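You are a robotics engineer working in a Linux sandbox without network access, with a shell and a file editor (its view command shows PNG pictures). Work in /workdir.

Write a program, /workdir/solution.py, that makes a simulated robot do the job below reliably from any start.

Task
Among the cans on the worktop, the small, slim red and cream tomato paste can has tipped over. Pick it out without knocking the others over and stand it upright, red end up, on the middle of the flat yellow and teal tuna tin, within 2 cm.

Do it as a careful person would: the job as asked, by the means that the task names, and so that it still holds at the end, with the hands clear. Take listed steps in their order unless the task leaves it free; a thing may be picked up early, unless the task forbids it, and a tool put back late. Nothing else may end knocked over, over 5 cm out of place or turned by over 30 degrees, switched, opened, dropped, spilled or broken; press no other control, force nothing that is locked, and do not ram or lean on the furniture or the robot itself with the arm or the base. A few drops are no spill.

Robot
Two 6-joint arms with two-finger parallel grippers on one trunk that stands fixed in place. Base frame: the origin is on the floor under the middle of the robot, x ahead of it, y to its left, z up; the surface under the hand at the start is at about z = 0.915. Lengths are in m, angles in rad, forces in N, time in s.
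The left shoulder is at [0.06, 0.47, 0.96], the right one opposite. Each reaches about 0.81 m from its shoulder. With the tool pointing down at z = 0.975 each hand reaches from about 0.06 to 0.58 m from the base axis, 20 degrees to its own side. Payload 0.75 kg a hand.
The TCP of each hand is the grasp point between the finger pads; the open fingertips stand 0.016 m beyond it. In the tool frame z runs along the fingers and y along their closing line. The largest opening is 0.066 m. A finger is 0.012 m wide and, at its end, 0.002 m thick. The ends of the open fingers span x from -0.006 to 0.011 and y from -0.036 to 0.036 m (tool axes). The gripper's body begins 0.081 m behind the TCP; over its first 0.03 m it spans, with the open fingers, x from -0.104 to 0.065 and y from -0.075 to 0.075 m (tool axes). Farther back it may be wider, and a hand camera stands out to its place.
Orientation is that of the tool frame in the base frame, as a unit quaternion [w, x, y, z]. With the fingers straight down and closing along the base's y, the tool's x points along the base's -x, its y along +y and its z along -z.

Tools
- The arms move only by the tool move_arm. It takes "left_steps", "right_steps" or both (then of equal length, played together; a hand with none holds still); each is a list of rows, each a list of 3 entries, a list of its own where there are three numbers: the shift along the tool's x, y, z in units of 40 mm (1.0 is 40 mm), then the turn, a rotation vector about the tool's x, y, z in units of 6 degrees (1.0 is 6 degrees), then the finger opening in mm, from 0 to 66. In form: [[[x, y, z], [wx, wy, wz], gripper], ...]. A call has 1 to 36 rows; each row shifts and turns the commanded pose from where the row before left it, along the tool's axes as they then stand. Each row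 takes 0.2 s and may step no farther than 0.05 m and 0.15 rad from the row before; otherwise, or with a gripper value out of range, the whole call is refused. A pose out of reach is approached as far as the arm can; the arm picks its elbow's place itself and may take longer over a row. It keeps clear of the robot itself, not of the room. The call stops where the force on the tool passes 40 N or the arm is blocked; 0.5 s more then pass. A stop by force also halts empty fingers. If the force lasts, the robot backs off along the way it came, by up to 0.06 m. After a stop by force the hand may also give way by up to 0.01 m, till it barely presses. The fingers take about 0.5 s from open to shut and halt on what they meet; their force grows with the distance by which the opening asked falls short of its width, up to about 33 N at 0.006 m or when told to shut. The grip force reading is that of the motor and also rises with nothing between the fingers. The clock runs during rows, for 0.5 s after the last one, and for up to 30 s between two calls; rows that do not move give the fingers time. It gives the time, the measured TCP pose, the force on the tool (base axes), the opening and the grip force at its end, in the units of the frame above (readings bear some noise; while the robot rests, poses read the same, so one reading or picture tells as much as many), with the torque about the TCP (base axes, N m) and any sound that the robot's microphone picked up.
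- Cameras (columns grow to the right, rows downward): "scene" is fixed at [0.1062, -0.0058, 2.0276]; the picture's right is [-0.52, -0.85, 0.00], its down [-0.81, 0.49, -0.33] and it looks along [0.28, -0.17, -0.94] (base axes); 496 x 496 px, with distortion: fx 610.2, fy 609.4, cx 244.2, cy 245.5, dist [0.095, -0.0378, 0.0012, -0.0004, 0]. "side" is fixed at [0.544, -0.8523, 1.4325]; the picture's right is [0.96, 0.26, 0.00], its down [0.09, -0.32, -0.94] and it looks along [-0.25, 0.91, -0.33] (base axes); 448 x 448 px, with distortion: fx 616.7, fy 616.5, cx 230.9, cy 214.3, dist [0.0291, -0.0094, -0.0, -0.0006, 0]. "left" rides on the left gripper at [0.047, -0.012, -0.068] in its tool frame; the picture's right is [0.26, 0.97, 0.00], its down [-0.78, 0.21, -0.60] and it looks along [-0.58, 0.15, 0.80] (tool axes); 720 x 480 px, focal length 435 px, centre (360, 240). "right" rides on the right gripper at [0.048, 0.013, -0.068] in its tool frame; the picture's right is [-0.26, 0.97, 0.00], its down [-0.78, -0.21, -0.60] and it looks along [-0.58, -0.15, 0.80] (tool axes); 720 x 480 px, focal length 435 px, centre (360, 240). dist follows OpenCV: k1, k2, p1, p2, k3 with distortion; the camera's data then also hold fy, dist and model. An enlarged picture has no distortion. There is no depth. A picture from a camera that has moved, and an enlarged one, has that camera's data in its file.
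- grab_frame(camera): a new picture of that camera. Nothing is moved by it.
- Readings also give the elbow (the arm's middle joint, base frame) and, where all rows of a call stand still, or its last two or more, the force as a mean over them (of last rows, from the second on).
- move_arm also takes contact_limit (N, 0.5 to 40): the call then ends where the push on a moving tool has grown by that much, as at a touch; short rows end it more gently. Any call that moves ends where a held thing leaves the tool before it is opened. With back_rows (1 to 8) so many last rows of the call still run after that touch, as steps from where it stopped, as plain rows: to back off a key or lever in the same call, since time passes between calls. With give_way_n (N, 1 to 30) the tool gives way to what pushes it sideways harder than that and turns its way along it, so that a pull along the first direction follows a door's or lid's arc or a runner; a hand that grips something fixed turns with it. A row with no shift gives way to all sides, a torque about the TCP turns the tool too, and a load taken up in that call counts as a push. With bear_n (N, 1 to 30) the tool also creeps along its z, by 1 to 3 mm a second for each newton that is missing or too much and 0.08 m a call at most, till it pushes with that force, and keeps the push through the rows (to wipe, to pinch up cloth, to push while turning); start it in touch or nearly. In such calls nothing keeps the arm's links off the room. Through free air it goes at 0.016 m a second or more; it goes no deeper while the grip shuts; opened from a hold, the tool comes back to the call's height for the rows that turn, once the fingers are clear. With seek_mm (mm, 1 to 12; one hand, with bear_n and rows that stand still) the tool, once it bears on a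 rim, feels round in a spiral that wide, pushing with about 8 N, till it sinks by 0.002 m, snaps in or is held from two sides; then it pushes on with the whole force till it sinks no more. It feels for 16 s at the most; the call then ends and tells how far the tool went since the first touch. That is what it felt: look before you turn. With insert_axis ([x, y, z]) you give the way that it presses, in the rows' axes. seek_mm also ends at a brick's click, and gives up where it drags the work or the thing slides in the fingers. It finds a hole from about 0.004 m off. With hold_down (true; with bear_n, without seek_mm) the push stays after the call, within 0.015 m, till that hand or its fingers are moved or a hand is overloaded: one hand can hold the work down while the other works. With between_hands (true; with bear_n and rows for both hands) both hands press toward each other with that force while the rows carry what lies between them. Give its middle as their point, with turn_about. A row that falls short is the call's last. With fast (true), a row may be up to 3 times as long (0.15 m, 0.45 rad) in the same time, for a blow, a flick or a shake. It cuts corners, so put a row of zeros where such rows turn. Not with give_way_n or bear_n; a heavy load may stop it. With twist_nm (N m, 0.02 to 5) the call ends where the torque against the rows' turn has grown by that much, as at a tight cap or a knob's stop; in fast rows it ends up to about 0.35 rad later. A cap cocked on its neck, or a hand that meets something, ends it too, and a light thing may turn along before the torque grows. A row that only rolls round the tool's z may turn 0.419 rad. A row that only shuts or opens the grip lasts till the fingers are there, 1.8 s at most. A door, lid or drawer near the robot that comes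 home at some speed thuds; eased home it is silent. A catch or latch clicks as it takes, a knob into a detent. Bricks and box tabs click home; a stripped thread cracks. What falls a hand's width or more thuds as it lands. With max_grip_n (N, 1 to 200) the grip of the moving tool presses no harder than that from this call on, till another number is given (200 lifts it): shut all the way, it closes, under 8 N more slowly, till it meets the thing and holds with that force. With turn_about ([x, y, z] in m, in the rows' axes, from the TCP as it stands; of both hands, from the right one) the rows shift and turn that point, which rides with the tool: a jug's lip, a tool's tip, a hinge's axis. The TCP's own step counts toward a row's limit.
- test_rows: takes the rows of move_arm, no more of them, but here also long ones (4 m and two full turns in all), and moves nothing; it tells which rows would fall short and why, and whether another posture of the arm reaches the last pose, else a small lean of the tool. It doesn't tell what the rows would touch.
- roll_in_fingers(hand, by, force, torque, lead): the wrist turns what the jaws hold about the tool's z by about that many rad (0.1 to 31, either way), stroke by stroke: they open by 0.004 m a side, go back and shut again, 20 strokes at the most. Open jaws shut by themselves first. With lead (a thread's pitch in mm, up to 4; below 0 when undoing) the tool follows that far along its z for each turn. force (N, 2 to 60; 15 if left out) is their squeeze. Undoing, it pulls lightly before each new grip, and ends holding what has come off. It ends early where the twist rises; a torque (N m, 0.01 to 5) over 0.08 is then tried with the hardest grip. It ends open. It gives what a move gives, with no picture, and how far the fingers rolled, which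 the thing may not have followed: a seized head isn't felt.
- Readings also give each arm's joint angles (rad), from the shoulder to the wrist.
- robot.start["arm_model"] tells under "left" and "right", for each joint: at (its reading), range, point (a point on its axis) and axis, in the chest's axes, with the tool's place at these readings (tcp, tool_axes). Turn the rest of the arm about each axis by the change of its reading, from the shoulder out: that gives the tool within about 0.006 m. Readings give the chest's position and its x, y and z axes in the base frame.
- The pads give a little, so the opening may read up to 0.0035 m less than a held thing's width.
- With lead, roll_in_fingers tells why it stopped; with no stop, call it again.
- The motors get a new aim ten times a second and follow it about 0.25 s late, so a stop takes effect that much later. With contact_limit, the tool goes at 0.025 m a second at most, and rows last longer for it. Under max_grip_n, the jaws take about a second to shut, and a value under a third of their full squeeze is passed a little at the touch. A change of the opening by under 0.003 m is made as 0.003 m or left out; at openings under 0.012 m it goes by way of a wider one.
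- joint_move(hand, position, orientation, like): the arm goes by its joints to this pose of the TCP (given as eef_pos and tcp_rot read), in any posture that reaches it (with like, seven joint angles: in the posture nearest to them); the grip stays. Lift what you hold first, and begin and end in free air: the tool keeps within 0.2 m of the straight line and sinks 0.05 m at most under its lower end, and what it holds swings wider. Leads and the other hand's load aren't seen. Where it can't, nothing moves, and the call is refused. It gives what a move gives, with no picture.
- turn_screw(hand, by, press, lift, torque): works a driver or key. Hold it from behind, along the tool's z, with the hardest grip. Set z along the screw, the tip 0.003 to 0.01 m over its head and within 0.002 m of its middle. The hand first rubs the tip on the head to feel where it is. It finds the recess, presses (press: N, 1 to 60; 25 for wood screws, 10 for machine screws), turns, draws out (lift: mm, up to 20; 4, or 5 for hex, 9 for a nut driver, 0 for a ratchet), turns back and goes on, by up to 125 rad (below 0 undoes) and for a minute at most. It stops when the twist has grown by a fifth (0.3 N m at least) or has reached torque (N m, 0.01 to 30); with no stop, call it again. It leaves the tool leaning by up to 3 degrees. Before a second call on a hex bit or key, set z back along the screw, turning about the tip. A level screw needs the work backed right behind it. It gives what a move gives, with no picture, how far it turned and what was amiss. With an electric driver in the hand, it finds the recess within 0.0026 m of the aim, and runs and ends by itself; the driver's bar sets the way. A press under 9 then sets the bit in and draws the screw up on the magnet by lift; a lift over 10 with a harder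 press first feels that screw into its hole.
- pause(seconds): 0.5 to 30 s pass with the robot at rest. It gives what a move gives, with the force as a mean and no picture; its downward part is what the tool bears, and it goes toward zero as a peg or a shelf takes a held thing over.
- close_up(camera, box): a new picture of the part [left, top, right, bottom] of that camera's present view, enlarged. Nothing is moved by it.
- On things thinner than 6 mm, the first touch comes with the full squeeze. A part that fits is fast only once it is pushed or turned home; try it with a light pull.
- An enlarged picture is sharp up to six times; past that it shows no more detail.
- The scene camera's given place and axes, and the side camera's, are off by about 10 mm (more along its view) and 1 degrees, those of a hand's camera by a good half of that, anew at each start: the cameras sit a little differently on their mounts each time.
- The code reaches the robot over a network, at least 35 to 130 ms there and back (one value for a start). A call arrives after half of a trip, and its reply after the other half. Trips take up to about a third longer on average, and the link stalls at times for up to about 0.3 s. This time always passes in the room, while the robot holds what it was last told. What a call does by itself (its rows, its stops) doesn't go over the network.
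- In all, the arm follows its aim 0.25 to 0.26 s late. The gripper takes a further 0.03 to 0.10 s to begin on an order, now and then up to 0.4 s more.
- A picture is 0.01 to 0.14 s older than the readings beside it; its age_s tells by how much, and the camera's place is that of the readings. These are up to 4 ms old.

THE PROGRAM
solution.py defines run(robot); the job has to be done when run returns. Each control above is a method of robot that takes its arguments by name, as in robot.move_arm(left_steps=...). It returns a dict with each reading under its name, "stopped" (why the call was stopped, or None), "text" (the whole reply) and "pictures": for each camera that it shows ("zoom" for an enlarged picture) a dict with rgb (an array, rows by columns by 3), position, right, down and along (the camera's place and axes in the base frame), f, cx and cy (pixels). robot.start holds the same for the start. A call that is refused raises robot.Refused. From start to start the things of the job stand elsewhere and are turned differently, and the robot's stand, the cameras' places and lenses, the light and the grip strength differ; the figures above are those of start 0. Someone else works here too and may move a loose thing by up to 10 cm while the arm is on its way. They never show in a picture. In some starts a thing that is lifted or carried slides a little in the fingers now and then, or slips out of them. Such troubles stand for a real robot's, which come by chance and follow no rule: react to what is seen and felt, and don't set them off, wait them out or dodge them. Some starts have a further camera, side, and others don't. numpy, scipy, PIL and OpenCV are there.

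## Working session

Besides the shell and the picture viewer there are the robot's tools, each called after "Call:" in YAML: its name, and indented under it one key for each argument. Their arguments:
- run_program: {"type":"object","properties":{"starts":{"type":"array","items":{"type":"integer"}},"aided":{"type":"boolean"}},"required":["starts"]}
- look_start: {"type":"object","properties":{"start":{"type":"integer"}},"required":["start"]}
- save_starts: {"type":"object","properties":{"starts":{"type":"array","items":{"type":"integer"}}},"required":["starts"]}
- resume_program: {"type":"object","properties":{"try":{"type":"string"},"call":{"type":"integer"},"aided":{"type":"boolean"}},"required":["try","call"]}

Start 0 reads:
time: 0.0
left_eef_pos: [0.3002, 0.4703, 1.1579]
left_tcp_rot: [-0.004, 0.0, 1.0, 0.0]
left_contact_force: [-0.9, 0.7, 0.2]
left_ft_torque: [0.02, 0.02, 0.07]
left_grip_width: 0.066
left_finger_force: 0.0
left_joint angles: [-0.002, -0.337, 0.0, 1.587, 0.0, 1.901, -0.003]
left_elbow: [0.0168, 0.4698, 1.2631]
right_eef_pos: [0.3007, -0.4696, 1.1581]
right_tcp_rot: [-0.003, -0.002, 1.0, 0.001]
right_contact_force: [0.3, 1.2, 0.6]
right_ft_torque: [-0.02, 0.05, -0.01]
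right_grip_width: 0.066
right_finger_force: 0.1
right_joint angles: [0.0, -0.335, 0.0, 1.585, 0.002, 1.901, -0.003]
right_elbow: [0.017, -0.47, 1.263]
chest position: [0.0001, -0.0002, 0.9601]
chest axes: [[1.0, 0.0, 0.0], [0.0, 1.0, 0.0], [0.0, 0.0, 1.0]]
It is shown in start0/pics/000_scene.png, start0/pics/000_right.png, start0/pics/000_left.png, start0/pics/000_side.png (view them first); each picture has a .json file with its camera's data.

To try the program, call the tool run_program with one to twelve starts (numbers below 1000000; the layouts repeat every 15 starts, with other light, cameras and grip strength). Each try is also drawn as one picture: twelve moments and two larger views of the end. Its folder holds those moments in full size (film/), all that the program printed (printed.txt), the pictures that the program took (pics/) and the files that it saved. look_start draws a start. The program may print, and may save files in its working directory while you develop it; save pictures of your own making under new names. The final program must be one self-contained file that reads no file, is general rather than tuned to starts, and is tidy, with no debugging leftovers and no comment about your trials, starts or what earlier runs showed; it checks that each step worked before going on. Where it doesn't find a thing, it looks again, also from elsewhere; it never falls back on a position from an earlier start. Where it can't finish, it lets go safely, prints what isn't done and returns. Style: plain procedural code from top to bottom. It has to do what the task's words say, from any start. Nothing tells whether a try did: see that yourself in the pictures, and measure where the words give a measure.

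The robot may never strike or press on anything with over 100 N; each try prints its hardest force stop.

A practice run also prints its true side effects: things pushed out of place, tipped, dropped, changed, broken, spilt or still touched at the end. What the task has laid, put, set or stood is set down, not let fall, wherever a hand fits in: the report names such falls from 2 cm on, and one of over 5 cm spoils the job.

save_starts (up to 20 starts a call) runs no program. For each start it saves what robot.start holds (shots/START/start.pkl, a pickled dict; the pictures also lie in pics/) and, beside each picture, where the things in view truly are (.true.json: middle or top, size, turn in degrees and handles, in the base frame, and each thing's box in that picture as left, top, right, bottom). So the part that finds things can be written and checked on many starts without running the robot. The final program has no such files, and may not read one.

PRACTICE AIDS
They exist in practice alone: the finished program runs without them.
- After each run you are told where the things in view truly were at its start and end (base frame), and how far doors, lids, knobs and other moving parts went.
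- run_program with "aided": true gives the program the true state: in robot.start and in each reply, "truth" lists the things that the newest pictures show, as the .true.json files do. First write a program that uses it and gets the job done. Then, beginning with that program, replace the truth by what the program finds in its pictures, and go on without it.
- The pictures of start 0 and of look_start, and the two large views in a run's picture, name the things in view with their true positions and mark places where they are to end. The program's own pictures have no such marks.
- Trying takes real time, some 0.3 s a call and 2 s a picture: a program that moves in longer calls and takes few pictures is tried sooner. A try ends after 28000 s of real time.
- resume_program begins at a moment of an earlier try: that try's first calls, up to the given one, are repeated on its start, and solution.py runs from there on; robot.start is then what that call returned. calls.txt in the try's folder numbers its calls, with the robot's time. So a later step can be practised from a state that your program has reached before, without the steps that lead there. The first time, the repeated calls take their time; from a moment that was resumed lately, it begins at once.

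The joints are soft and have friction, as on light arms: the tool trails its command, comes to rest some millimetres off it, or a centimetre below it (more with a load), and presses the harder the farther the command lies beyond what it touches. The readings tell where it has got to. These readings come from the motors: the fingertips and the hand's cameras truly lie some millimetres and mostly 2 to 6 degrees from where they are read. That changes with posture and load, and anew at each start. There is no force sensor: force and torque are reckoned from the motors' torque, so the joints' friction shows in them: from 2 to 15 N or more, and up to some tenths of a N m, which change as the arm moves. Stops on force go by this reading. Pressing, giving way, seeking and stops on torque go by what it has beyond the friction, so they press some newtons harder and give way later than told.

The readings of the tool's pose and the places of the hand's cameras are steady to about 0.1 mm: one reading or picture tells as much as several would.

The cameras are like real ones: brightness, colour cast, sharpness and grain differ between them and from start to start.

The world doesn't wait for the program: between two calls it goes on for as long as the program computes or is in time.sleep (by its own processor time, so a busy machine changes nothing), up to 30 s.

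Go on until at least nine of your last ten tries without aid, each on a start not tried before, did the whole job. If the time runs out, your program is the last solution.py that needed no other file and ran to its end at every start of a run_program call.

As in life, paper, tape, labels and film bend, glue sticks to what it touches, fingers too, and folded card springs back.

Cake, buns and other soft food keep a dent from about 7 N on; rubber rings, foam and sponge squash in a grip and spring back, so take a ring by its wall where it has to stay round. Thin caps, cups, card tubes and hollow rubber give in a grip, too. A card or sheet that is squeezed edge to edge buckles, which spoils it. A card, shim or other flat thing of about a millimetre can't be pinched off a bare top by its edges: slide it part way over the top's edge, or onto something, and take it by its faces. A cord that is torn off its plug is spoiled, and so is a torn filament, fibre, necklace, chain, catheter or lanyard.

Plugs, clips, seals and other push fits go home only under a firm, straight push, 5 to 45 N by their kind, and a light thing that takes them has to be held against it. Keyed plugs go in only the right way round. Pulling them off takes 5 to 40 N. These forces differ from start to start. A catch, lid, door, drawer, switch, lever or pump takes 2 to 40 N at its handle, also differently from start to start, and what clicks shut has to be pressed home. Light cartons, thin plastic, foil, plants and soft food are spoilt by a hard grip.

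```bash
cd /workdir; ls -laR . | head -50; for f in start0/pics/*.json; do echo $f; cat $f; echo; done; nproc; python3 -V
```

```text
.:
total 16
drwxr-xr-x  4 agent agent 4096 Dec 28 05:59 .
drwxr-xr-x 22 root  root  4096 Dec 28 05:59 ..
drwxr-xr-x  2 agent agent 4096 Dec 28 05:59 pics
drwxr-xr-x  3 agent agent 4096 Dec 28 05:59 start0

./pics:
total 8
drwxr-xr-x 2 agent agent 4096 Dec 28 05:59 .
drwxr-xr-x 4 agent agent 4096 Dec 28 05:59 ..

./start0:
total 12
drwxr-xr-x 3 agent agent 4096 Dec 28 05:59 .
drwxr-xr-x 4 agent agent 4096 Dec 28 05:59 ..
drwxr-xr-x 2 agent agent 4096 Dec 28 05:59 pics

./start0/pics:
total 1628
drwxr-xr-x 2 agent agent   4096 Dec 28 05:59 .
drwxr-xr-x 3 agent agent   4096 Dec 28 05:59 ..
-rw-r--r-- 1 agent agent    198 Jan  1  1970 000_left.json
-rw-r--r-- 1 agent agent 429559 Jan  1  1970 000_left.png
-rw-r--r-- 1 agent agent    198 Jan  1  1970 000_right.json
-rw-r--r-- 1 agent agent 498203 Jan  1  1970 000_right.png
-rw-r--r-- 1 agent agent    278 Jan  1  1970 000_scene.json
-rw-r--r-- 1 agent agent 414016 Jan  1  1970 000_scene.png
-rw-r--r-- 1 agent agent    270 Jan  1  1970 000_side.json
-rw-r--r-- 1 agent agent 292626 Jan  1  1970 000_side.png
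start0/pics/000_left.json
{"position": [0.2528, 0.4578, 1.2269], "right": [-0.2543, 0.9671, 0.0006], "down": [0.7802, 0.2049, 0.5911], "along": [0.5715, 0.1507, -0.8066], "f": 435.4, "cx": 360.0, "cy": 240.0, "age_s": 0.029}
start0/pics/000_right.json
{"position": [0.2536, -0.4562, 1.2266], "right": [0.2537, 0.9673, -0.0008], "down": [0.78, -0.2041, 0.5915], "along": [0.572, -0.1508, -0.8062], "f": 435.4, "cx": 360.0, "cy": 240.0, "age_s": 0.037}
start0/pics/000_scene.json
{"position": [0.1062, -0.0058, 2.0276], "right": [-0.5212, -0.8535, 0.0], "down": [-0.8061, 0.4922, -0.3284], "along": [0.2803, -0.1712, -0.9445], "f": 610.2, "cx": 244.2, "cy": 245.5, "fy": 609.4, "dist": [0.095, -0.0378, 0.0012, -0.0004, 0], "model": "radial", "age_s": 0.046}
start0/pics/000_side.json
{"position": [0.544, -0.8523, 1.4325], "right": [0.9643, 0.2646, 0.0], "down": [0.0868, -0.3163, -0.9447], "along": [-0.25, 0.911, -0.328], "f": 616.7, "cx": 230.9, "cy": 214.3, "fy": 616.5, "dist": [0.0291, -0.0094, -0.0, -0.0006, 0], "model": "radial", "age_s": 0.032}
2
Python 3.13.15
```

View /workdir/start0/pics/000_scene.png

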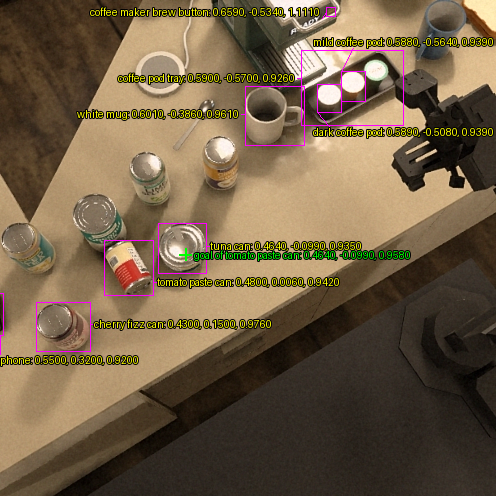

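View /workdir/start0/pics/000_right.png

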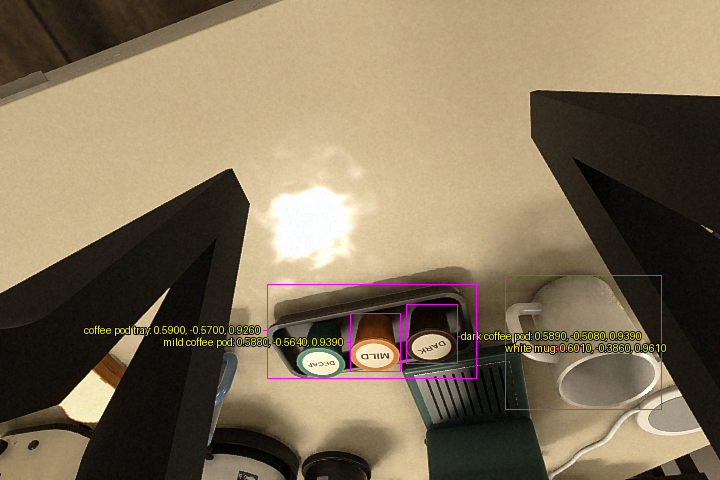

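View /workdir/start0/pics/000_left.png

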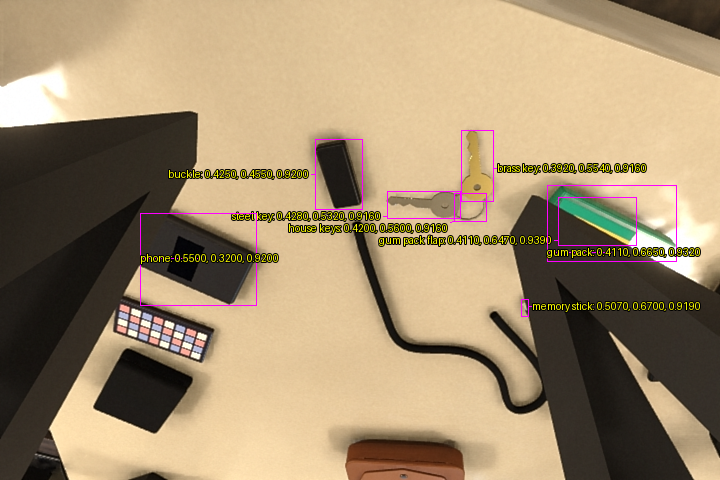

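View /workdir/start0/pics/000_side.png

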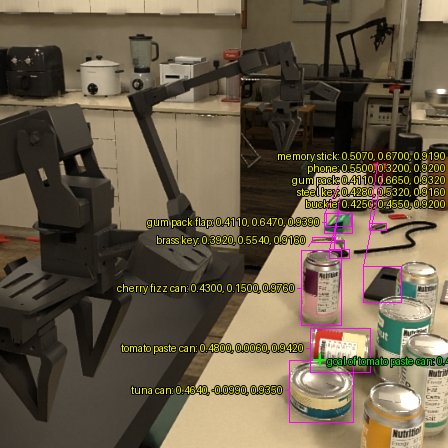

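Call:
save_starts:
  starts: [0,1,2,3,4,5,6,7,8,9,10,11,12,13,14,15,16,17,18,19]

```text
shots/0: start.pkl, pics/000_scene.true.json, pics/000_right.true.json, pics/000_left.true.json, pics/000_side.true.json
shots/1: start.pkl, pics/000_scene.true.json, pics/000_right.true.json, pics/000_left.true.json, pics/000_side.true.json
shots/2: start.pkl, pics/000_scene.true.json, pics/000_right.true.json, pics/000_left.true.json, pics/000_side.true.json
shots/3: start.pkl, pics/000_scene.true.json, pics/000_right.true.json, pics/000_left.true.json, pics/000_side.true.json
shots/4: start.pkl, pics/000_scene.true.json, pics/000_right.true.json, pics/000_left.true.json, pics/000_side.true.json
shots/5: start.pkl, pics/000_scene.true.json, pics/000_right.true.json, pics/000_left.true.json, pics/000_side.true.json
shots/6: start.pkl, pics/000_scene.true.json, pics/000_right.true.json, pics/000_left.true.json, pics/000_side.true.json
shots/7: start.pkl, pics/000_scene.true.json, pics/000_right.true.json, pics/000_left.true.json, pics/000_side.true.json
shots/8: start.pkl, pics/000_scene.true.json, pics/000_right.true.json, pics/000_left.true.json, pics/000_side.true.json
shots/9: start.pkl, pics/000_scene.true.json, pics/000_right.true.json, pics/000_left.true.json, pics/000_side.true.json
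shots/10: start.pkl, pics/000_scene.true.json, pics/000_right.true.json, pics/000_left.true.json, pics/000_side.true.json
shots/11: start.pkl, pics/000_scene.true.json, pics/000_right.true.json, pics/000_left.true.json, pics/000_side.true.json
shots/12: start.pkl, pics/000_scene.true.json, pics/000_right.true.json, pics/000_left.true.json, pics/000_side.true.json
shots/13: start.pkl, pics/000_scene.true.json, pics/000_right.true.json, pics/000_left.true.json, pics/000_side.true.json
shots/14: start.pkl, pics/000_scene.true.json, pics/000_right.true.json, pics/000_left.true.json, pics/000_side.true.json
shots/15: start.pkl, pics/000_scene.true.json, pics/000_right.true.json, pics/000_left.true.json, pics/000_side.true.json
shots/16: start.pkl, pics/000_scene.true.json, pics/000_right.true.json, pics/000_left.true.json, pics/000_side.true.json
shots/17: start.pkl, pics/000_scene.true.json, pics/000_right.true.json, pics/000_left.true.json, pics/000_side.true.json
shots/18: start.pkl, pics/000_scene.true.json, pics/000_right.true.json, pics/000_left.true.json, pics/000_side.true.json
shots/19: start.pkl, pics/000_scene.true.json, pics/000_right.true.json, pics/000_left.true.json, pics/000_side.true.json
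```

```bash
cd /workdir; ls -R shots/0 shots/1; cat shots/0/pics/000_scene.true.json; echo; python3 -c "
import pickle,pprint
s=pickle.load(open('shots/0/start.pkl','rb'))
for k,v in s.items():
    if k=='pictures':
        for c,p in v.items(): print(c,{a:(b if a!='rgb' else b.shape) for a,b in p.items()})
    else: print(k); pprint.pprint(v,width=200)
"
```

```text
shots/0:
pics
start.pkl

shots/0/pics:
000_left.json
000_left.png
000_left.true.json
000_right.json
000_right.png
000_right.true.json
000_scene.json
000_scene.png
000_scene.true.json
000_side.json
000_side.png
000_side.true.json

shots/1:
pics
start.pkl

shots/1/pics:
000_left.json
000_left.png
000_left.true.json
000_right.json
000_right.png
000_right.true.json
000_scene.json
000_scene.png
000_scene.true.json
000_side.json
000_side.png
000_side.true.json
{"time_s": 0.0, "things": [{"name": "tomato paste can", "centre": [0.48, 0.006, 0.942], "size": [0.054, 0.054, 0.085], "yaw": -90.0, "tilt": 90, "foot_top_z": [0.911, 0.973], "box": [104, 240, 153, 295]}, {"name": "tuna can", "centre": [0.464, -0.099, 0.935], "size": [0.086, 0.086, 0.04], "yaw": 79.0, "tilt": 0, "foot_top_z": [0.915, 0.955], "box": [158, 223, 206, 273]}, {"name": "buckle", "centre": [0.425, 0.455, 0.92], "size": [0.024, 0.055, 0.011], "yaw": -60.0, "tilt": 0, "foot_top_z": [0.915, 0.926]}, {"name": "brass key", "centre": [0.392, 0.554, 0.916], "moves": "turns", "axis": [0.0, 0.0, 1.0], "pivot": [0.407, 0.559, 0.916], "now": -0.0, "shut_open": [-70.0, 70.0]}, {"name": "steel key", "centre": [0.428, 0.532, 0.916], "moves": "turns", "axis": [0.0, 0.0, 1.0], "pivot": [0.424, 0.548, 0.916], "now": -0.0, "shut_open": [-70.0, 70.0]}, {"name": "house keys", "centre": [0.42, 0.56, 0.916], "size": [0.028, 0.028, 0.002], "yaw": -100.0, "tilt": 0, "foot_top_z":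 [0.915, 0.917]}, {"name": "gum pack flap", "centre": [0.411, 0.647, 0.939], "moves": "turns", "axis": [0.14, 0.99, 0.0], "pivot": [0.434, 0.643, 0.949], "now": -0.0, "shut_open": [0.0, 150.0]}, {"name": "gum pack", "centre": [0.411, 0.665, 0.932], "size": [0.105, 0.05, 0.034], "yaw": -98.0, "tilt": 0, "foot_top_z": [0.915, 0.949]}, {"name": "dark coffee pod", "centre": [0.589, -0.508, 0.939], "size": [0.049, 0.049, 0.041], "yaw": -73.0, "tilt": 0, "foot_top_z": [0.919, 0.96], "box": [317, 84, 341, 112]}, {"name": "coffee maker brew button", "centre": [0.659, -0.534, 1.111], "handles": [[0.657, -0.534, 1.111]], "moves": "slides", "axis": [1.0, 0.0, 0.0], "now": -0.0, "shut_open": [0.0, 0.002], "box": [326, 7, 335, 16]}, {"name": "mild coffee pod", "centre": [0.588, -0.564, 0.939], "size": [0.049, 0.049, 0.041], "yaw": -102.0, "tilt": 0, "foot_top_z": [0.919, 0.96], "box": [341, 71, 365, 101]}, {"name": "phone", "centre": [0.55, 0.32, 0.92], "size": [0.074, 0.155, 0.011], "yaw": -12.0, "tilt": 0, "foot_top_z": [0.915, 0.926], "box": [-11, 293, 3, 335]}, {"name": "memory stick", "centre": [0.507, 0.67, 0.919], "size": [0.052, 0.017, 0.008], "yaw": -125.0, "tilt": 0, "foot_top_z": [0.915, 0.923]}, {"name": "white mug", "centre": [0.601, -0.386, 0.961], "size": [0.117, 0.078, 0.092], "yaw": -120.0, "tilt": 0, "foot_top_z": [0.915, 1.007], "handles": [[0.575, -0.431, 0.967]], "box": [245, 86, 304, 145]}, {"name": "cherry fizz can", "centre": [0.43, 0.15, 0.976], "size": [0.066, 0.066, 0.122], "yaw": -90.0, "tilt": 0, "foot_top_z": [0.915, 1.037], "box": [36, 302, 90, 351]}, {"name": "coffee pod tray", "centre": [0.59, -0.57, 0.926], "size": [0.2, 0.085, 0.022], "yaw": -90.0, "tilt": 0, "foot_top_z": [0.915, 0.937], "box": [301, 50, 403, 125]}]}
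stopped
None
text
('time: 0.0\n'
 'left_eef_pos: [0.3002, 0.4703, 1.1579]\n'
 'left_tcp_rot: [-0.004, 0.0, 1.0, 0.0]\n'
 'left_contact_force: [-0.9, 0.7, 0.2]\n'
 'left_ft_torque: [0.02, 0.02, 0.07]\n'
 'left_grip_width: 0.066\n'
 'left_finger_force: 0.0\n'
 'left_joint angles: [-0.002, -0.337, 0.0, 1.587, 0.0, 1.901, -0.003]\n'
 'left_elbow: [0.0168, 0.4698, 1.2631]\n'
 'right_eef_pos: [0.3007, -0.4696, 1.1581]\n'
 'right_tcp_rot: [-0.003, -0.002, 1.0, 0.001]\n'
 'right_contact_force: [0.3, 1.2, 0.6]\n'
 'right_ft_torque: [-0.02, 0.05, -0.01]\n'
 'right_grip_width: 0.066\n'
 'right_finger_force: 0.1\n'
 'right_joint angles: [0.0, -0.335, 0.0, 1.585, 0.002, 1.901, -0.003]\n'
 'right_elbow: [0.017, -0.47, 1.263]\n'
 'chest position: [0.0001, -0.0002, 0.9601]\n'
 'chest axes: [[1.0, 0.0, 0.0], [0.0, 1.0, 0.0], [0.0, 0.0, 1.0]]')
time
0.0
left_eef_pos
[0.3002, 0.4703, 1.1579]
left_tcp_rot
[-0.004, 0.0, 1.0, 0.0]
left_contact_force
[-0.9, 0.7, 0.2]
left_ft_torque
[0.02, 0.02, 0.07]
left_grip_width
0.066
left_finger_force
0.0
left_joint angles
[-0.002, -0.337, 0.0, 1.587, 0.0, 1.901, -0.003]
left_elbow
[0.0168, 0.4698, 1.2631]
right_eef_pos
[0.3007, -0.4696, 1.1581]
right_tcp_rot
[-0.003, -0.002, 1.0, 0.001]
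right_contact_force
[0.3, 1.2, 0.6]
right_ft_torque
[-0.02, 0.05, -0.01]
right_grip_width
0.066
right_finger_force
0.1
right_joint angles
[0.0, -0.335, 0.0, 1.585, 0.002, 1.901, -0.003]
right_elbow
[0.017, -0.47, 1.263]
chest position
[0.0001, -0.0002, 0.9601]
chest axes
[[1.0, 0.0, 0.0], [0.0, 1.0, 0.0], [0.0, 0.0, 1.0]]
scene {'position': array([ 0.1062, -0.0058,  2.0276]), 'right': array([-0.5212, -0.8535,  0.    ]), 'down': array([-0.8061,  0.4922, -0.3284]), 'along': array([ 0.2803, -0.1712, -0.9445]), 'f': 610.2, 'cx': 244.2, 'cy': 245.5, 'fy': 609.4, 'dist': array([ 0.095 , -0.0378,  0.0012, -0.0004,  0.    ]), 'model': 'radial', 'age_s': 0.046, 'rgb': (496, 496, 3)}
right {'position': array([ 0.2536, -0.4562,  1.2266]), 'right': array([ 2.537e-01,  9.673e-01, -8.000e-04]), 'down': array([ 0.78  , -0.2041,  0.5915]), 'along': array([ 0.572 , -0.1508, -0.8062]), 'f': 435.4, 'cx': 360.0, 'cy': 240.0, 'age_s': 0.037, 'rgb': (480, 720, 3)}
left {'position': array([0.2528, 0.4578, 1.2269]), 'right': array([-2.543e-01,  9.671e-01,  6.000e-04]), 'down': array([0.7802, 0.2049, 0.5911]), 'along': array([ 0.5715,  0.1507, -0.8066]), 'f': 435.4, 'cx': 360.0, 'cy': 240.0, 'age_s': 0.029, 'rgb': (480, 720, 3)}
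side {'position': array([ 0.544 , -0.8523,  1.4325]), 'right': array([0.9643, 0.2646, 0.    ]), 'down': array([ 0.0868, -0.3163, -0.9447]), 'along': array([-0.25 ,  0.911, -0.328]), 'f': 616.7, 'cx': 230.9, 'cy': 214.3, 'fy': 616.5, 'dist': array([ 0.0291, -0.0094, -0.    , -0.0006,  0.    ]), 'model': 'radial', 'age_s': 0.032, 'rgb': (448, 448, 3)}
arm_model
{'left': {'at': [-0.00227, -0.3365, 0.0, 1.58598, 0.0007, 1.90066, -0.00314],
          'axis': [[0.0, 0.0, -1.0], [-0.0022, 1.0, 0.0], [0.0, 0.0, 0.0], [-0.0022, 1.0, 0.0], [-0.9488, -0.0021, -0.3159], [-0.002, 1.0, -0.0007], [0.0084, 0.0007, 1.0]],
          'point': [[0.06, 0.47, -0.048], [0.06, 0.47, 0.0], [0.06, 0.47, 0.0], [0.0171, 0.4699, 0.3028], [0.2069, 0.4703, 0.366], [0.3018, 0.4705, 0.3976], [0.3009, 0.4705, 0.2929]],
          'range': [[-3.05433, 3.05433], [-1.81514, 1.22173], [0.0, 0.0], [0.03491, 3.10669], [-3.05433, 3.05433], [-1.8326, 2.19911], [-3.05433, 3.05433]],
          'slides': [False, False, False, False, False, False, False],
          'tcp': [0.3002, 0.4704, 0.1979],
          'tool_axes': [[-1.0, 0.0004, 0.0076], [0.0004, 1.0, -0.0007], [-0.0076, -0.0007, -1.0]]},
 'right': {'at': [0.00035, -0.33545, 0.0, 1.58424, 0.00192, 1.90049, -0.00349],
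           'axis': [[0.0, 0.0, 1.0], [-0.0003, 1.0, 0.0], [0.0, 0.0, 0.0], [-0.0003, 1.0, 0.0], [0.9486, 0.0003, 0.3165], [-0.0009, 1.0, 0.0018], [-0.0076, 0.0017, -1.0]],
           'point': [[0.06, -0.47, -0.0481], [0.06, -0.47, 0.0], [0.06, -0.47, 0.0], [0.0175, -0.47, 0.3029], [0.2072, -0.4699, 0.3662], [0.302, -0.4699, 0.3978], [0.3012, -0.4697, 0.2931]],
           'range': [[-3.05433, 3.05433], [-1.81514, 1.22173], [0.0, 0.0], [0.03491, 3.10669], [-3.05433, 3.05433], [-1.8326, 2.19911], [-3.05433, 3.05433]],
           'slides': [False, False, False, False, False, False, False],
           'tcp': [0.3006, -0.4696, 0.1981],
           'tool_axes': [[-1.0, -0.0037, 0.0068], [-0.0037, 1.0, 0.0018], [-0.0068, 0.0018, -1.0]]}}
```

```bash
cd /workdir; python3 -c "
import pickle,json,numpy as np,cv2
ims=[]
for i in range(20):
    s=pickle.load(open(f'shots/{i}/start.pkl','rb'))
    im=s['pictures']['scene']['rgb'].copy()
    print(i,list(s['pictures']),im.shape,np.round(s['pictures']['scene']['position'],2),np.round(s['pictures']['scene']['along'],2),s['pictures']['scene']['f'], s['left_eef_pos'],s['right_eef_pos'])
    im=cv2.resize(im,(496,496))
    cv2.putText(im,str(i),(5,25),0,0.9,(255,255,0),2)
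    ims.append(im)
for k in range(0,18,6):
    m=np.vstack([np.hstack(ims[k:k+3]),np.hstack(ims[k+3:k+6])])
    cv2.imwrite(f'pics/m{k}.png',m[:,:,::-1])
"; pip list 2>/dev/null
```

```text
0 ['scene', 'right', 'left', 'side'] (496, 496, 3) [ 0.11 -0.01  2.03] [ 0.28 -0.17 -0.94] 610.2 [0.3002, 0.4703, 1.1579] [0.3007, -0.4696, 1.1581]
1 ['scene', 'right', 'left', 'side'] (496, 496, 3) [0.13 0.09 2.05] [ 0.21 -0.12 -0.97] 662.7 [0.3007, 0.4702, 1.1578] [0.3004, -0.4702, 1.158]
2 ['scene', 'right', 'left', 'side'] (496, 496, 3) [-0.09 -0.04  1.98] [ 0.46  0.04 -0.89] 376.8 [0.3004, 0.4699, 1.1581] [0.3006, -0.4701, 1.1582]
3 ['scene', 'right', 'left', 'side'] (496, 496, 3) [0.02 0.04 2.02] [ 0.35 -0.03 -0.94] 373.2 [0.3008, 0.4699, 1.1576] [0.3007, -0.47, 1.1581]
4 ['scene', 'right', 'left', 'side'] (496, 496, 3) [0.3  0.1  2.06] [ 0.1  -0.11 -0.99] 662.7 [0.3001, 0.4702, 1.1578] [0.3003, -0.4696, 1.1583]
5 ['scene', 'right', 'left', 'side'] (496, 496, 3) [0.19 0.04 2.06] [ 0.14  0.02 -0.99] 662.7 [0.3008, 0.4705, 1.1578] [0.3008, -0.4701, 1.1584]
6 ['scene', 'right', 'left', 'side'] (496, 496, 3) [0.49 0.03 2.04] [-0.22 -0.05 -0.97] 662.7 [0.3004, 0.47, 1.1582] [0.3008, -0.4698, 1.1582]
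7 ['scene', 'right', 'left', 'side'] (496, 496, 3) [ 0.05 -0.1   2.03] [ 0.31  0.09 -0.95] 387.9 [0.3002, 0.47, 1.158] [0.3009, -0.4699, 1.1585]
8 ['scene', 'right', 'left', 'side'] (496, 496, 3) [ 0.05 -0.12  2.02] [ 0.28 -0.04 -0.96] 563.3 [0.3007, 0.4697, 1.1577] [0.3006, -0.4702, 1.1586]
9 ['scene', 'right', 'left', 'side'] (496, 496, 3) [ 0.69 -0.09  1.99] [-0.38  0.07 -0.92] 382.6 [0.3002, 0.4702, 1.158] [0.3003, -0.4705, 1.1582]
10 ['scene', 'right', 'left', 'side'] (496, 496, 3) [ 0.72 -0.    1.99] [-0.39  0.   -0.92] 381.2 [0.3007, 0.4702, 1.1576] [0.3002, -0.4698, 1.1587]
11 ['scene', 'right', 'left', 'side'] (496, 496, 3) [0.02 0.03 2.04] [ 0.3  -0.02 -0.95] 377.5 [0.3002, 0.4707, 1.158] [0.3007, -0.4699, 1.1579]
12 ['scene', 'right', 'left', 'side'] (496, 496, 3) [0.63 0.08 2.02] [-0.3  -0.06 -0.95] 384.9 [0.3006, 0.4705, 1.1582] [0.3006, -0.4707, 1.1581]
13 ['scene', 'right', 'left', 'side'] (496, 496, 3) [ 0.06 -0.11  2.03] [ 0.29 -0.03 -0.96] 535.5 [0.3002, 0.4703, 1.1578] [0.3007, -0.4705, 1.1583]
14 ['scene', 'right', 'left', 'side'] (496, 496, 3) [ 0.23 -0.14  2.05] [ 0.13  0.12 -0.98] 662.7 [0.3, 0.47, 1.158] [0.3003, -0.4704, 1.1583]
15 ['scene', 'right', 'left', 'side'] (496, 496, 3) [0.62 0.07 2.03] [-0.28 -0.05 -0.96] 385.6 [0.3002, 0.4703, 1.1578] [0.3006, -0.4695, 1.1582]
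16 ['scene', 'right', 'left', 'side'] (496, 496, 3) [0.16 0.15 2.04] [ 0.18 -0.2  -0.96] 649.6 [0.3006, 0.4703, 1.1579] [0.3003, -0.47, 1.1583]
17 ['scene', 'right', 'left', 'side'] (496, 496, 3) [ 0.34 -0.02  2.06] [-0.05 -0.02 -1.  ] 662.7 [0.3005, 0.4701, 1.158] [0.3007, -0.4702, 1.1581]
18 ['scene', 'right', 'left', 'side'] (496, 496, 3) [-0.16  0.04  2.33] [ 0.39 -0.03 -0.92] 519.2 [0.3007, 0.4696, 1.1576] [0.3008, -0.47, 1.1581]
19 ['scene', 'right', 'left', 'side'] (496, 496, 3) [0.74 0.03 1.99] [-0.39 -0.02 -0.92] 383.2 [0.3003, 0.4704, 1.1578] [0.3005, -0.4698, 1.1582]
```

View /workdir/pics/m0.png

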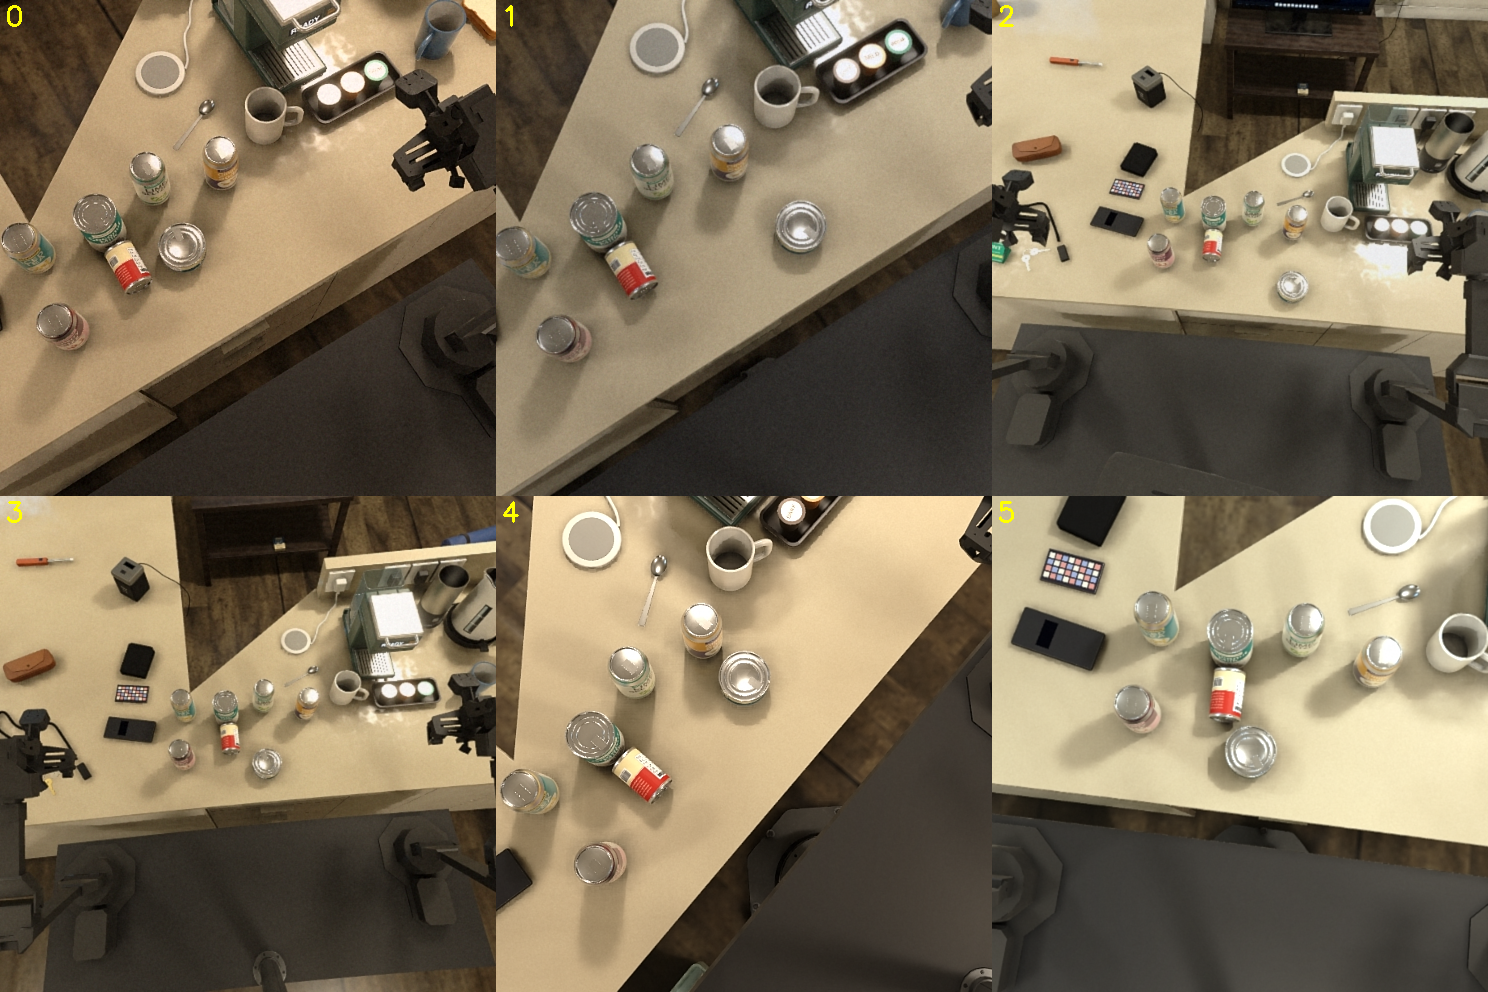

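View /workdir/pics/m6.png

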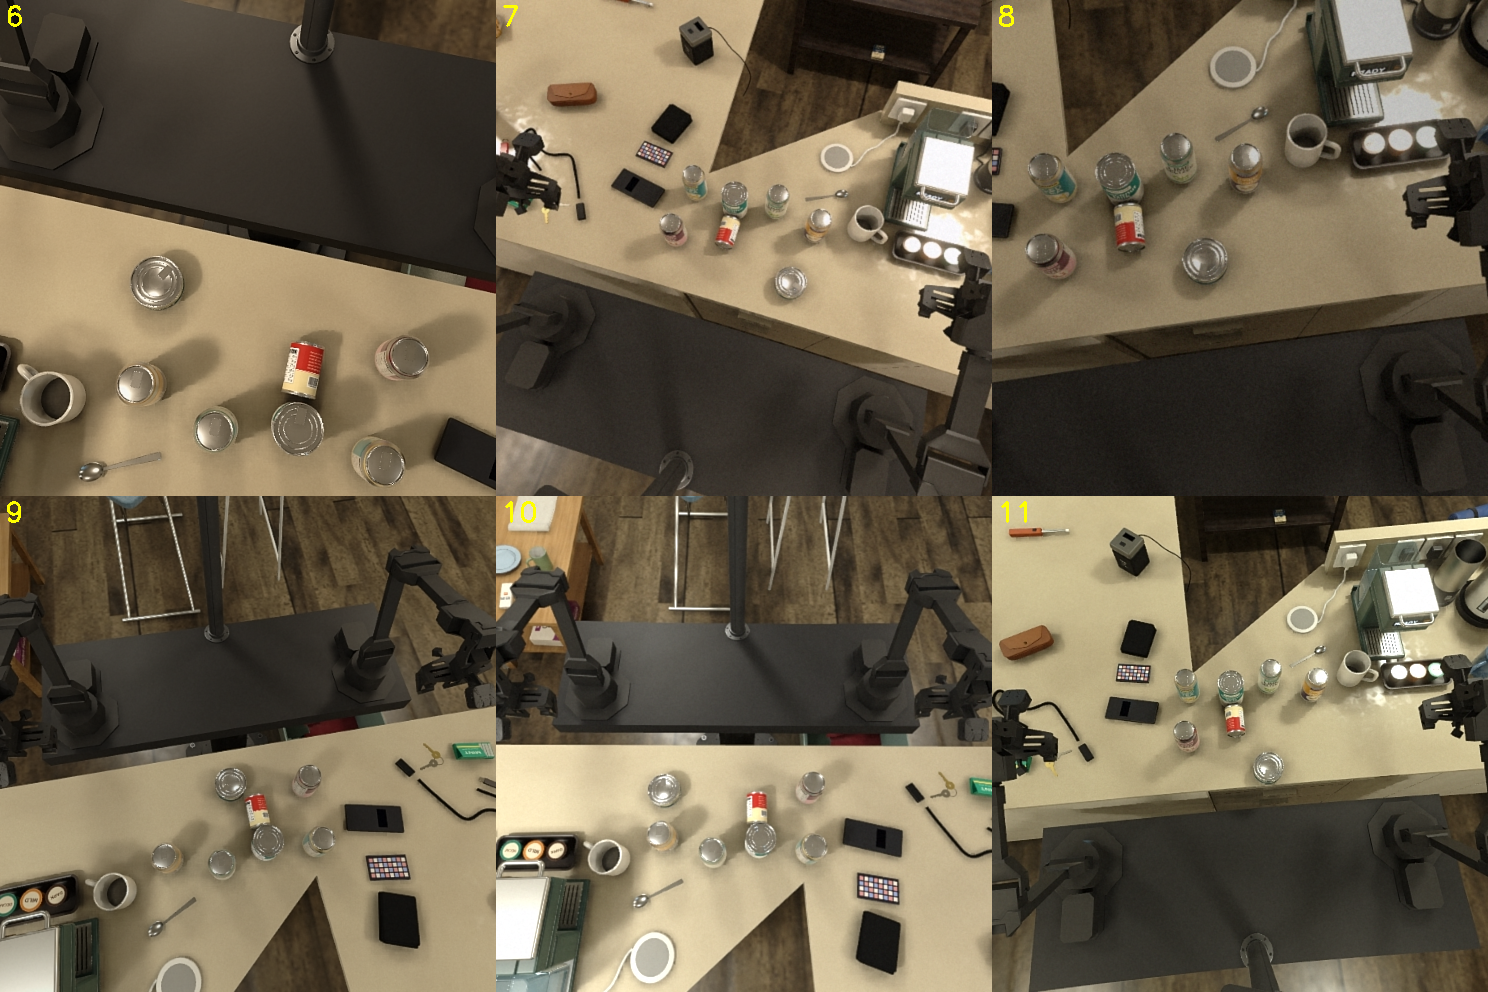

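View /workdir/pics/m12.png

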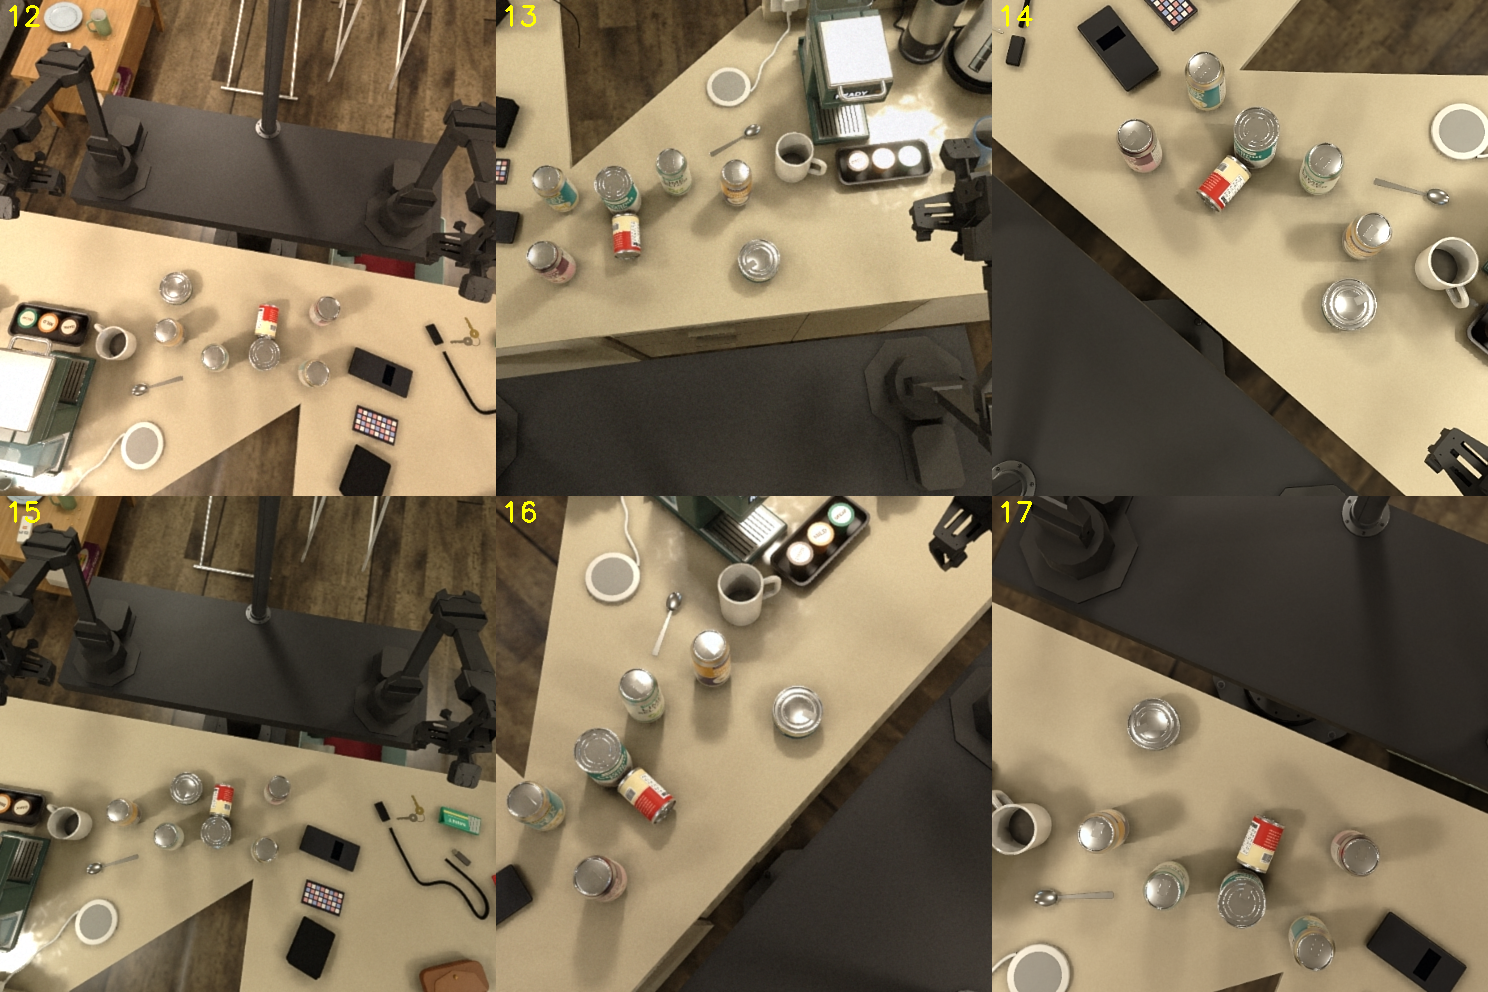

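```bash
cd /workdir; python3 -c "
import json,glob
for i in range(20):
    th={}
    for f in glob.glob(f'shots/{i}/pics/*.true.json'):
        for t in json.load(open(f))['things']: th[t['name']]=t
    print(i)
    for n in th:
        t=th[n]
        if 'can' in n or 'tin' in n: print('   ',n,t['centre'],t.get('size'),t.get('yaw'),t.get('tilt'),t.get('foot_top_z'))
    print('     ',[n for n in th if 'can' not in n and abs(th[n]['centre'][1])<0.4])
"; python3 -c "
import importlib
for m in ['numpy','scipy','cv2','PIL','sklearn','torch','matplotlib','skimage','numba','mujoco']:
    try: print(m,importlib.import_module(m).__version__)
    except Exception as e: print(m,'none')
"; which gcc g++
```

```text
0
    tomato paste can [0.48, 0.006, 0.942] [0.054, 0.054, 0.085] -90.0 90 [0.911, 0.973]
    tuna can [0.464, -0.099, 0.935] [0.086, 0.086, 0.04] 79.0 0 [0.915, 0.955]
    cherry fizz can [0.43, 0.15, 0.976] [0.066, 0.066, 0.122] -90.0 0 [0.915, 1.037]
      ['phone', 'white mug']
1
    tomato paste can [0.43, 0.106, 0.942] [0.054, 0.054, 0.085] -90.0 90 [0.911, 0.973]
    tuna can [0.341, -0.18, 0.935] [0.086, 0.086, 0.04] -73.0 0 [0.915, 0.955]
    cherry fizz can [0.38, 0.25, 0.976] [0.066, 0.066, 0.122] -90.0 0 [0.915, 1.037]
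    iced tea can [0.54, 0.24, 0.976] [0.066, 0.066, 0.122] -90.0 0 [0.915, 1.037]
      ['white mug']
2
    tomato paste can [0.43, 0.056, 0.942] [0.054, 0.054, 0.085] -90.0 90 [0.911, 0.973]
    tuna can [0.317, -0.191, 0.935] [0.086, 0.086, 0.04] 46.0 0 [0.915, 0.955]
    cherry fizz can [0.38, 0.2, 0.976] [0.066, 0.066, 0.122] -90.0 0 [0.915, 1.037]
      ['phone', 'white mug']
3
    tomato paste can [0.43, 0.056, 0.942] [0.054, 0.054, 0.085] -90.0 90 [0.911, 0.973]
    tuna can [0.341, -0.05, 0.935] [0.086, 0.086, 0.04] 106.0 0 [0.915, 0.955]
    cherry fizz can [0.38, 0.2, 0.976] [0.066, 0.066, 0.122] -90.0 0 [0.915, 1.037]
      ['phone', 'white mug']
4
    tomato paste can [0.48, 0.106, 0.942] [0.054, 0.054, 0.085] -90.0 90 [0.911, 0.973]
    tuna can [0.46, -0.133, 0.935] [0.086, 0.086, 0.04] -84.0 0 [0.915, 0.955]
    cherry fizz can [0.43, 0.25, 0.976] [0.066, 0.066, 0.122] -90.0 0 [0.915, 1.037]
    iced tea can [0.59, 0.24, 0.976] [0.066, 0.066, 0.122] -90.0 0 [0.915, 1.037]
      ['white mug']
5
    tomato paste can [0.43, 0.106, 0.942] [0.054, 0.054, 0.085] -90.0 90 [0.911, 0.973]
    tuna can [0.336, 0.053, 0.935] [0.086, 0.086, 0.04] -55.0 0 [0.915, 0.955]
    cherry fizz can [0.38, 0.25, 0.976] [0.066, 0.066, 0.122] -90.0 0 [0.915, 1.037]
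    iced tea can [0.54, 0.24, 0.976] [0.066, 0.066, 0.122] -90.0 0 [0.915, 1.037]
      ['white mug']
6
    tomato paste can [0.43, 0.106, 0.942] [0.054, 0.054, 0.085] -90.0 90 [0.911, 0.973]
    tuna can [0.344, -0.163, 0.935] [0.086, 0.086, 0.04] -119.0 0 [0.915, 0.955]
    cherry fizz can [0.38, 0.25, 0.976] [0.066, 0.066, 0.122] -90.0 0 [0.915, 1.037]
    iced tea can [0.54, 0.24, 0.976] [0.066, 0.066, 0.122] -90.0 0 [0.915, 1.037]
      ['white mug']
7
    tomato paste can [0.43, 0.056, 0.942] [0.054, 0.054, 0.085] -90.0 90 [0.911, 0.973]
    tuna can [0.336, -0.16, 0.935] [0.086, 0.086, 0.04] -20.0 0 [0.915, 0.955]
    cherry fizz can [0.38, 0.2, 0.976] [0.066, 0.066, 0.122] -90.0 0 [0.915, 1.037]
      ['phone', 'white mug']
8
    tomato paste can [0.43, 0.056, 0.942] [0.054, 0.054, 0.085] -90.0 90 [0.911, 0.973]
    tuna can [0.342, -0.087, 0.935] [0.086, 0.086, 0.04] -107.0 0 [0.915, 0.955]
    cherry fizz can [0.38, 0.2, 0.976] [0.066, 0.066, 0.122] -90.0 0 [0.915, 1.037]
      ['phone', 'white mug']
9
    tomato paste can [0.48, 0.006, 0.942] [0.054, 0.054, 0.085] -90.0 90 [0.911, 0.973]
    tuna can [0.391, -0.053, 0.935] [0.086, 0.086, 0.04] 35.0 0 [0.915, 0.955]
    ginger soda can [0.56, -0.24, 0.976] [0.066, 0.066, 0.122] -90.0 0 [0.915, 1.037]
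      ['phone', 'white mug']
10
    tomato paste can [0.48, 0.056, 0.942] [0.054, 0.054, 0.085] -90.0 90 [0.911, 0.973]
    tuna can [0.428, -0.203, 0.935] [0.086, 0.086, 0.04] -82.0 0 [0.915, 0.955]
    cherry fizz can [0.43, 0.2, 0.976] [0.066, 0.066, 0.122] -90.0 0 [0.915, 1.037]
      ['phone', 'white mug']
11
    tomato paste can [0.43, 0.006, 0.942] [0.054, 0.054, 0.085] -90.0 90 [0.911, 0.973]
    tuna can [0.277, -0.079, 0.935] [0.086, 0.086, 0.04] -107.0 0 [0.915, 0.955]
    ginger soda can [0.51, -0.24, 0.976] [0.066, 0.066, 0.122] -90.0 0 [0.915, 1.037]
      ['white mug', 'phone']
12
    tomato paste can [0.48, 0.106, 0.942] [0.054, 0.054, 0.085] -90.0 90 [0.911, 0.973]
    tuna can [0.436, -0.161, 0.935] [0.086, 0.086, 0.04] -139.0 0 [0.915, 0.955]
    cherry fizz can [0.43, 0.25, 0.976] [0.066, 0.066, 0.122] -90.0 0 [0.915, 1.037]
    iced tea can [0.59, 0.24, 0.976] [0.066, 0.066, 0.122] -90.0 0 [0.915, 1.037]
      []
13
    tomato paste can [0.43, 0.106, 0.942] [0.054, 0.054, 0.085] -90.0 90 [0.911, 0.973]
    tuna can [0.345, -0.169, 0.935] [0.086, 0.086, 0.04] -150.0 0 [0.915, 0.955]
    cherry fizz can [0.38, 0.25, 0.976] [0.066, 0.066, 0.122] -90.0 0 [0.915, 1.037]
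    iced tea can [0.54, 0.24, 0.976] [0.066, 0.066, 0.122] -90.0 0 [0.915, 1.037]
      []
14
    tomato paste can [0.43, 0.056, 0.942] [0.054, 0.054, 0.085] -90.0 90 [0.911, 0.973]
    tuna can [0.408, -0.243, 0.935] [0.086, 0.086, 0.04] 64.0 0 [0.915, 0.955]
    cherry fizz can [0.38, 0.2, 0.976] [0.066, 0.066, 0.122] -90.0 0 [0.915, 1.037]
      ['phone', 'white mug']
15
    tomato paste can [0.48, 0.006, 0.942] [0.054, 0.054, 0.085] -90.0 90 [0.911, 0.973]
    tuna can [0.464, -0.099, 0.935] [0.086, 0.086, 0.04] 79.0 0 [0.915, 0.955]
    cherry fizz can [0.43, 0.15, 0.976] [0.066, 0.066, 0.122] -90.0 0 [0.915, 1.037]
      ['phone', 'white mug']
16
    tomato paste can [0.43, 0.106, 0.942] [0.054, 0.054, 0.085] -90.0 90 [0.911, 0.973]
    tuna can [0.341, -0.18, 0.935] [0.086, 0.086, 0.04] -73.0 0 [0.915, 0.955]
    cherry fizz can [0.38, 0.25, 0.976] [0.066, 0.066, 0.122] -90.0 0 [0.915, 1.037]
    iced tea can [0.54, 0.24, 0.976] [0.066, 0.066, 0.122] -90.0 0 [0.915, 1.037]
      ['white mug']
17
    tomato paste can [0.43, 0.056, 0.942] [0.054, 0.054, 0.085] -90.0 90 [0.911, 0.973]
    tuna can [0.317, -0.191, 0.935] [0.086, 0.086, 0.04] 46.0 0 [0.915, 0.955]
    cherry fizz can [0.38, 0.2, 0.976] [0.066, 0.066, 0.122] -90.0 0 [0.915, 1.037]
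      ['phone', 'white mug']
18
    tomato paste can [0.43, 0.056, 0.942] [0.054, 0.054, 0.085] -90.0 90 [0.911, 0.973]
    tuna can [0.341, -0.05, 0.935] [0.086, 0.086, 0.04] 106.0 0 [0.915, 0.955]
    cherry fizz can [0.38, 0.2, 0.976] [0.066, 0.066, 0.122] -90.0 0 [0.915, 1.037]
      ['phone', 'white mug']
19
    tomato paste can [0.48, 0.106, 0.942] [0.054, 0.054, 0.085] -90.0 90 [0.911, 0.973]
    tuna can [0.46, -0.133, 0.935] [0.086, 0.086, 0.04] -84.0 0 [0.915, 0.955]
    cherry fizz can [0.43, 0.25, 0.976] [0.066, 0.066, 0.122] -90.0 0 [0.915, 1.037]
    iced tea can [0.59, 0.24, 0.976] [0.066, 0.066, 0.122] -90.0 0 [0.915, 1.037]
      ['white mug']
numpy 2.3.5
scipy 1.16.1
cv2 4.12.0
PIL 12.3.0
sklearn none
torch none
matplotlib none
skimage none
numba none
mujoco 3.10.0which: no gcc in (/usr/local/sbin:/usr/local/bin:/usr/sbin:/usr/bin:/sbin:/bin)
which: no g++ in (/usr/local/sbin:/usr/local/bin:/usr/sbin:/usr/bin:/sbin:/bin)
```

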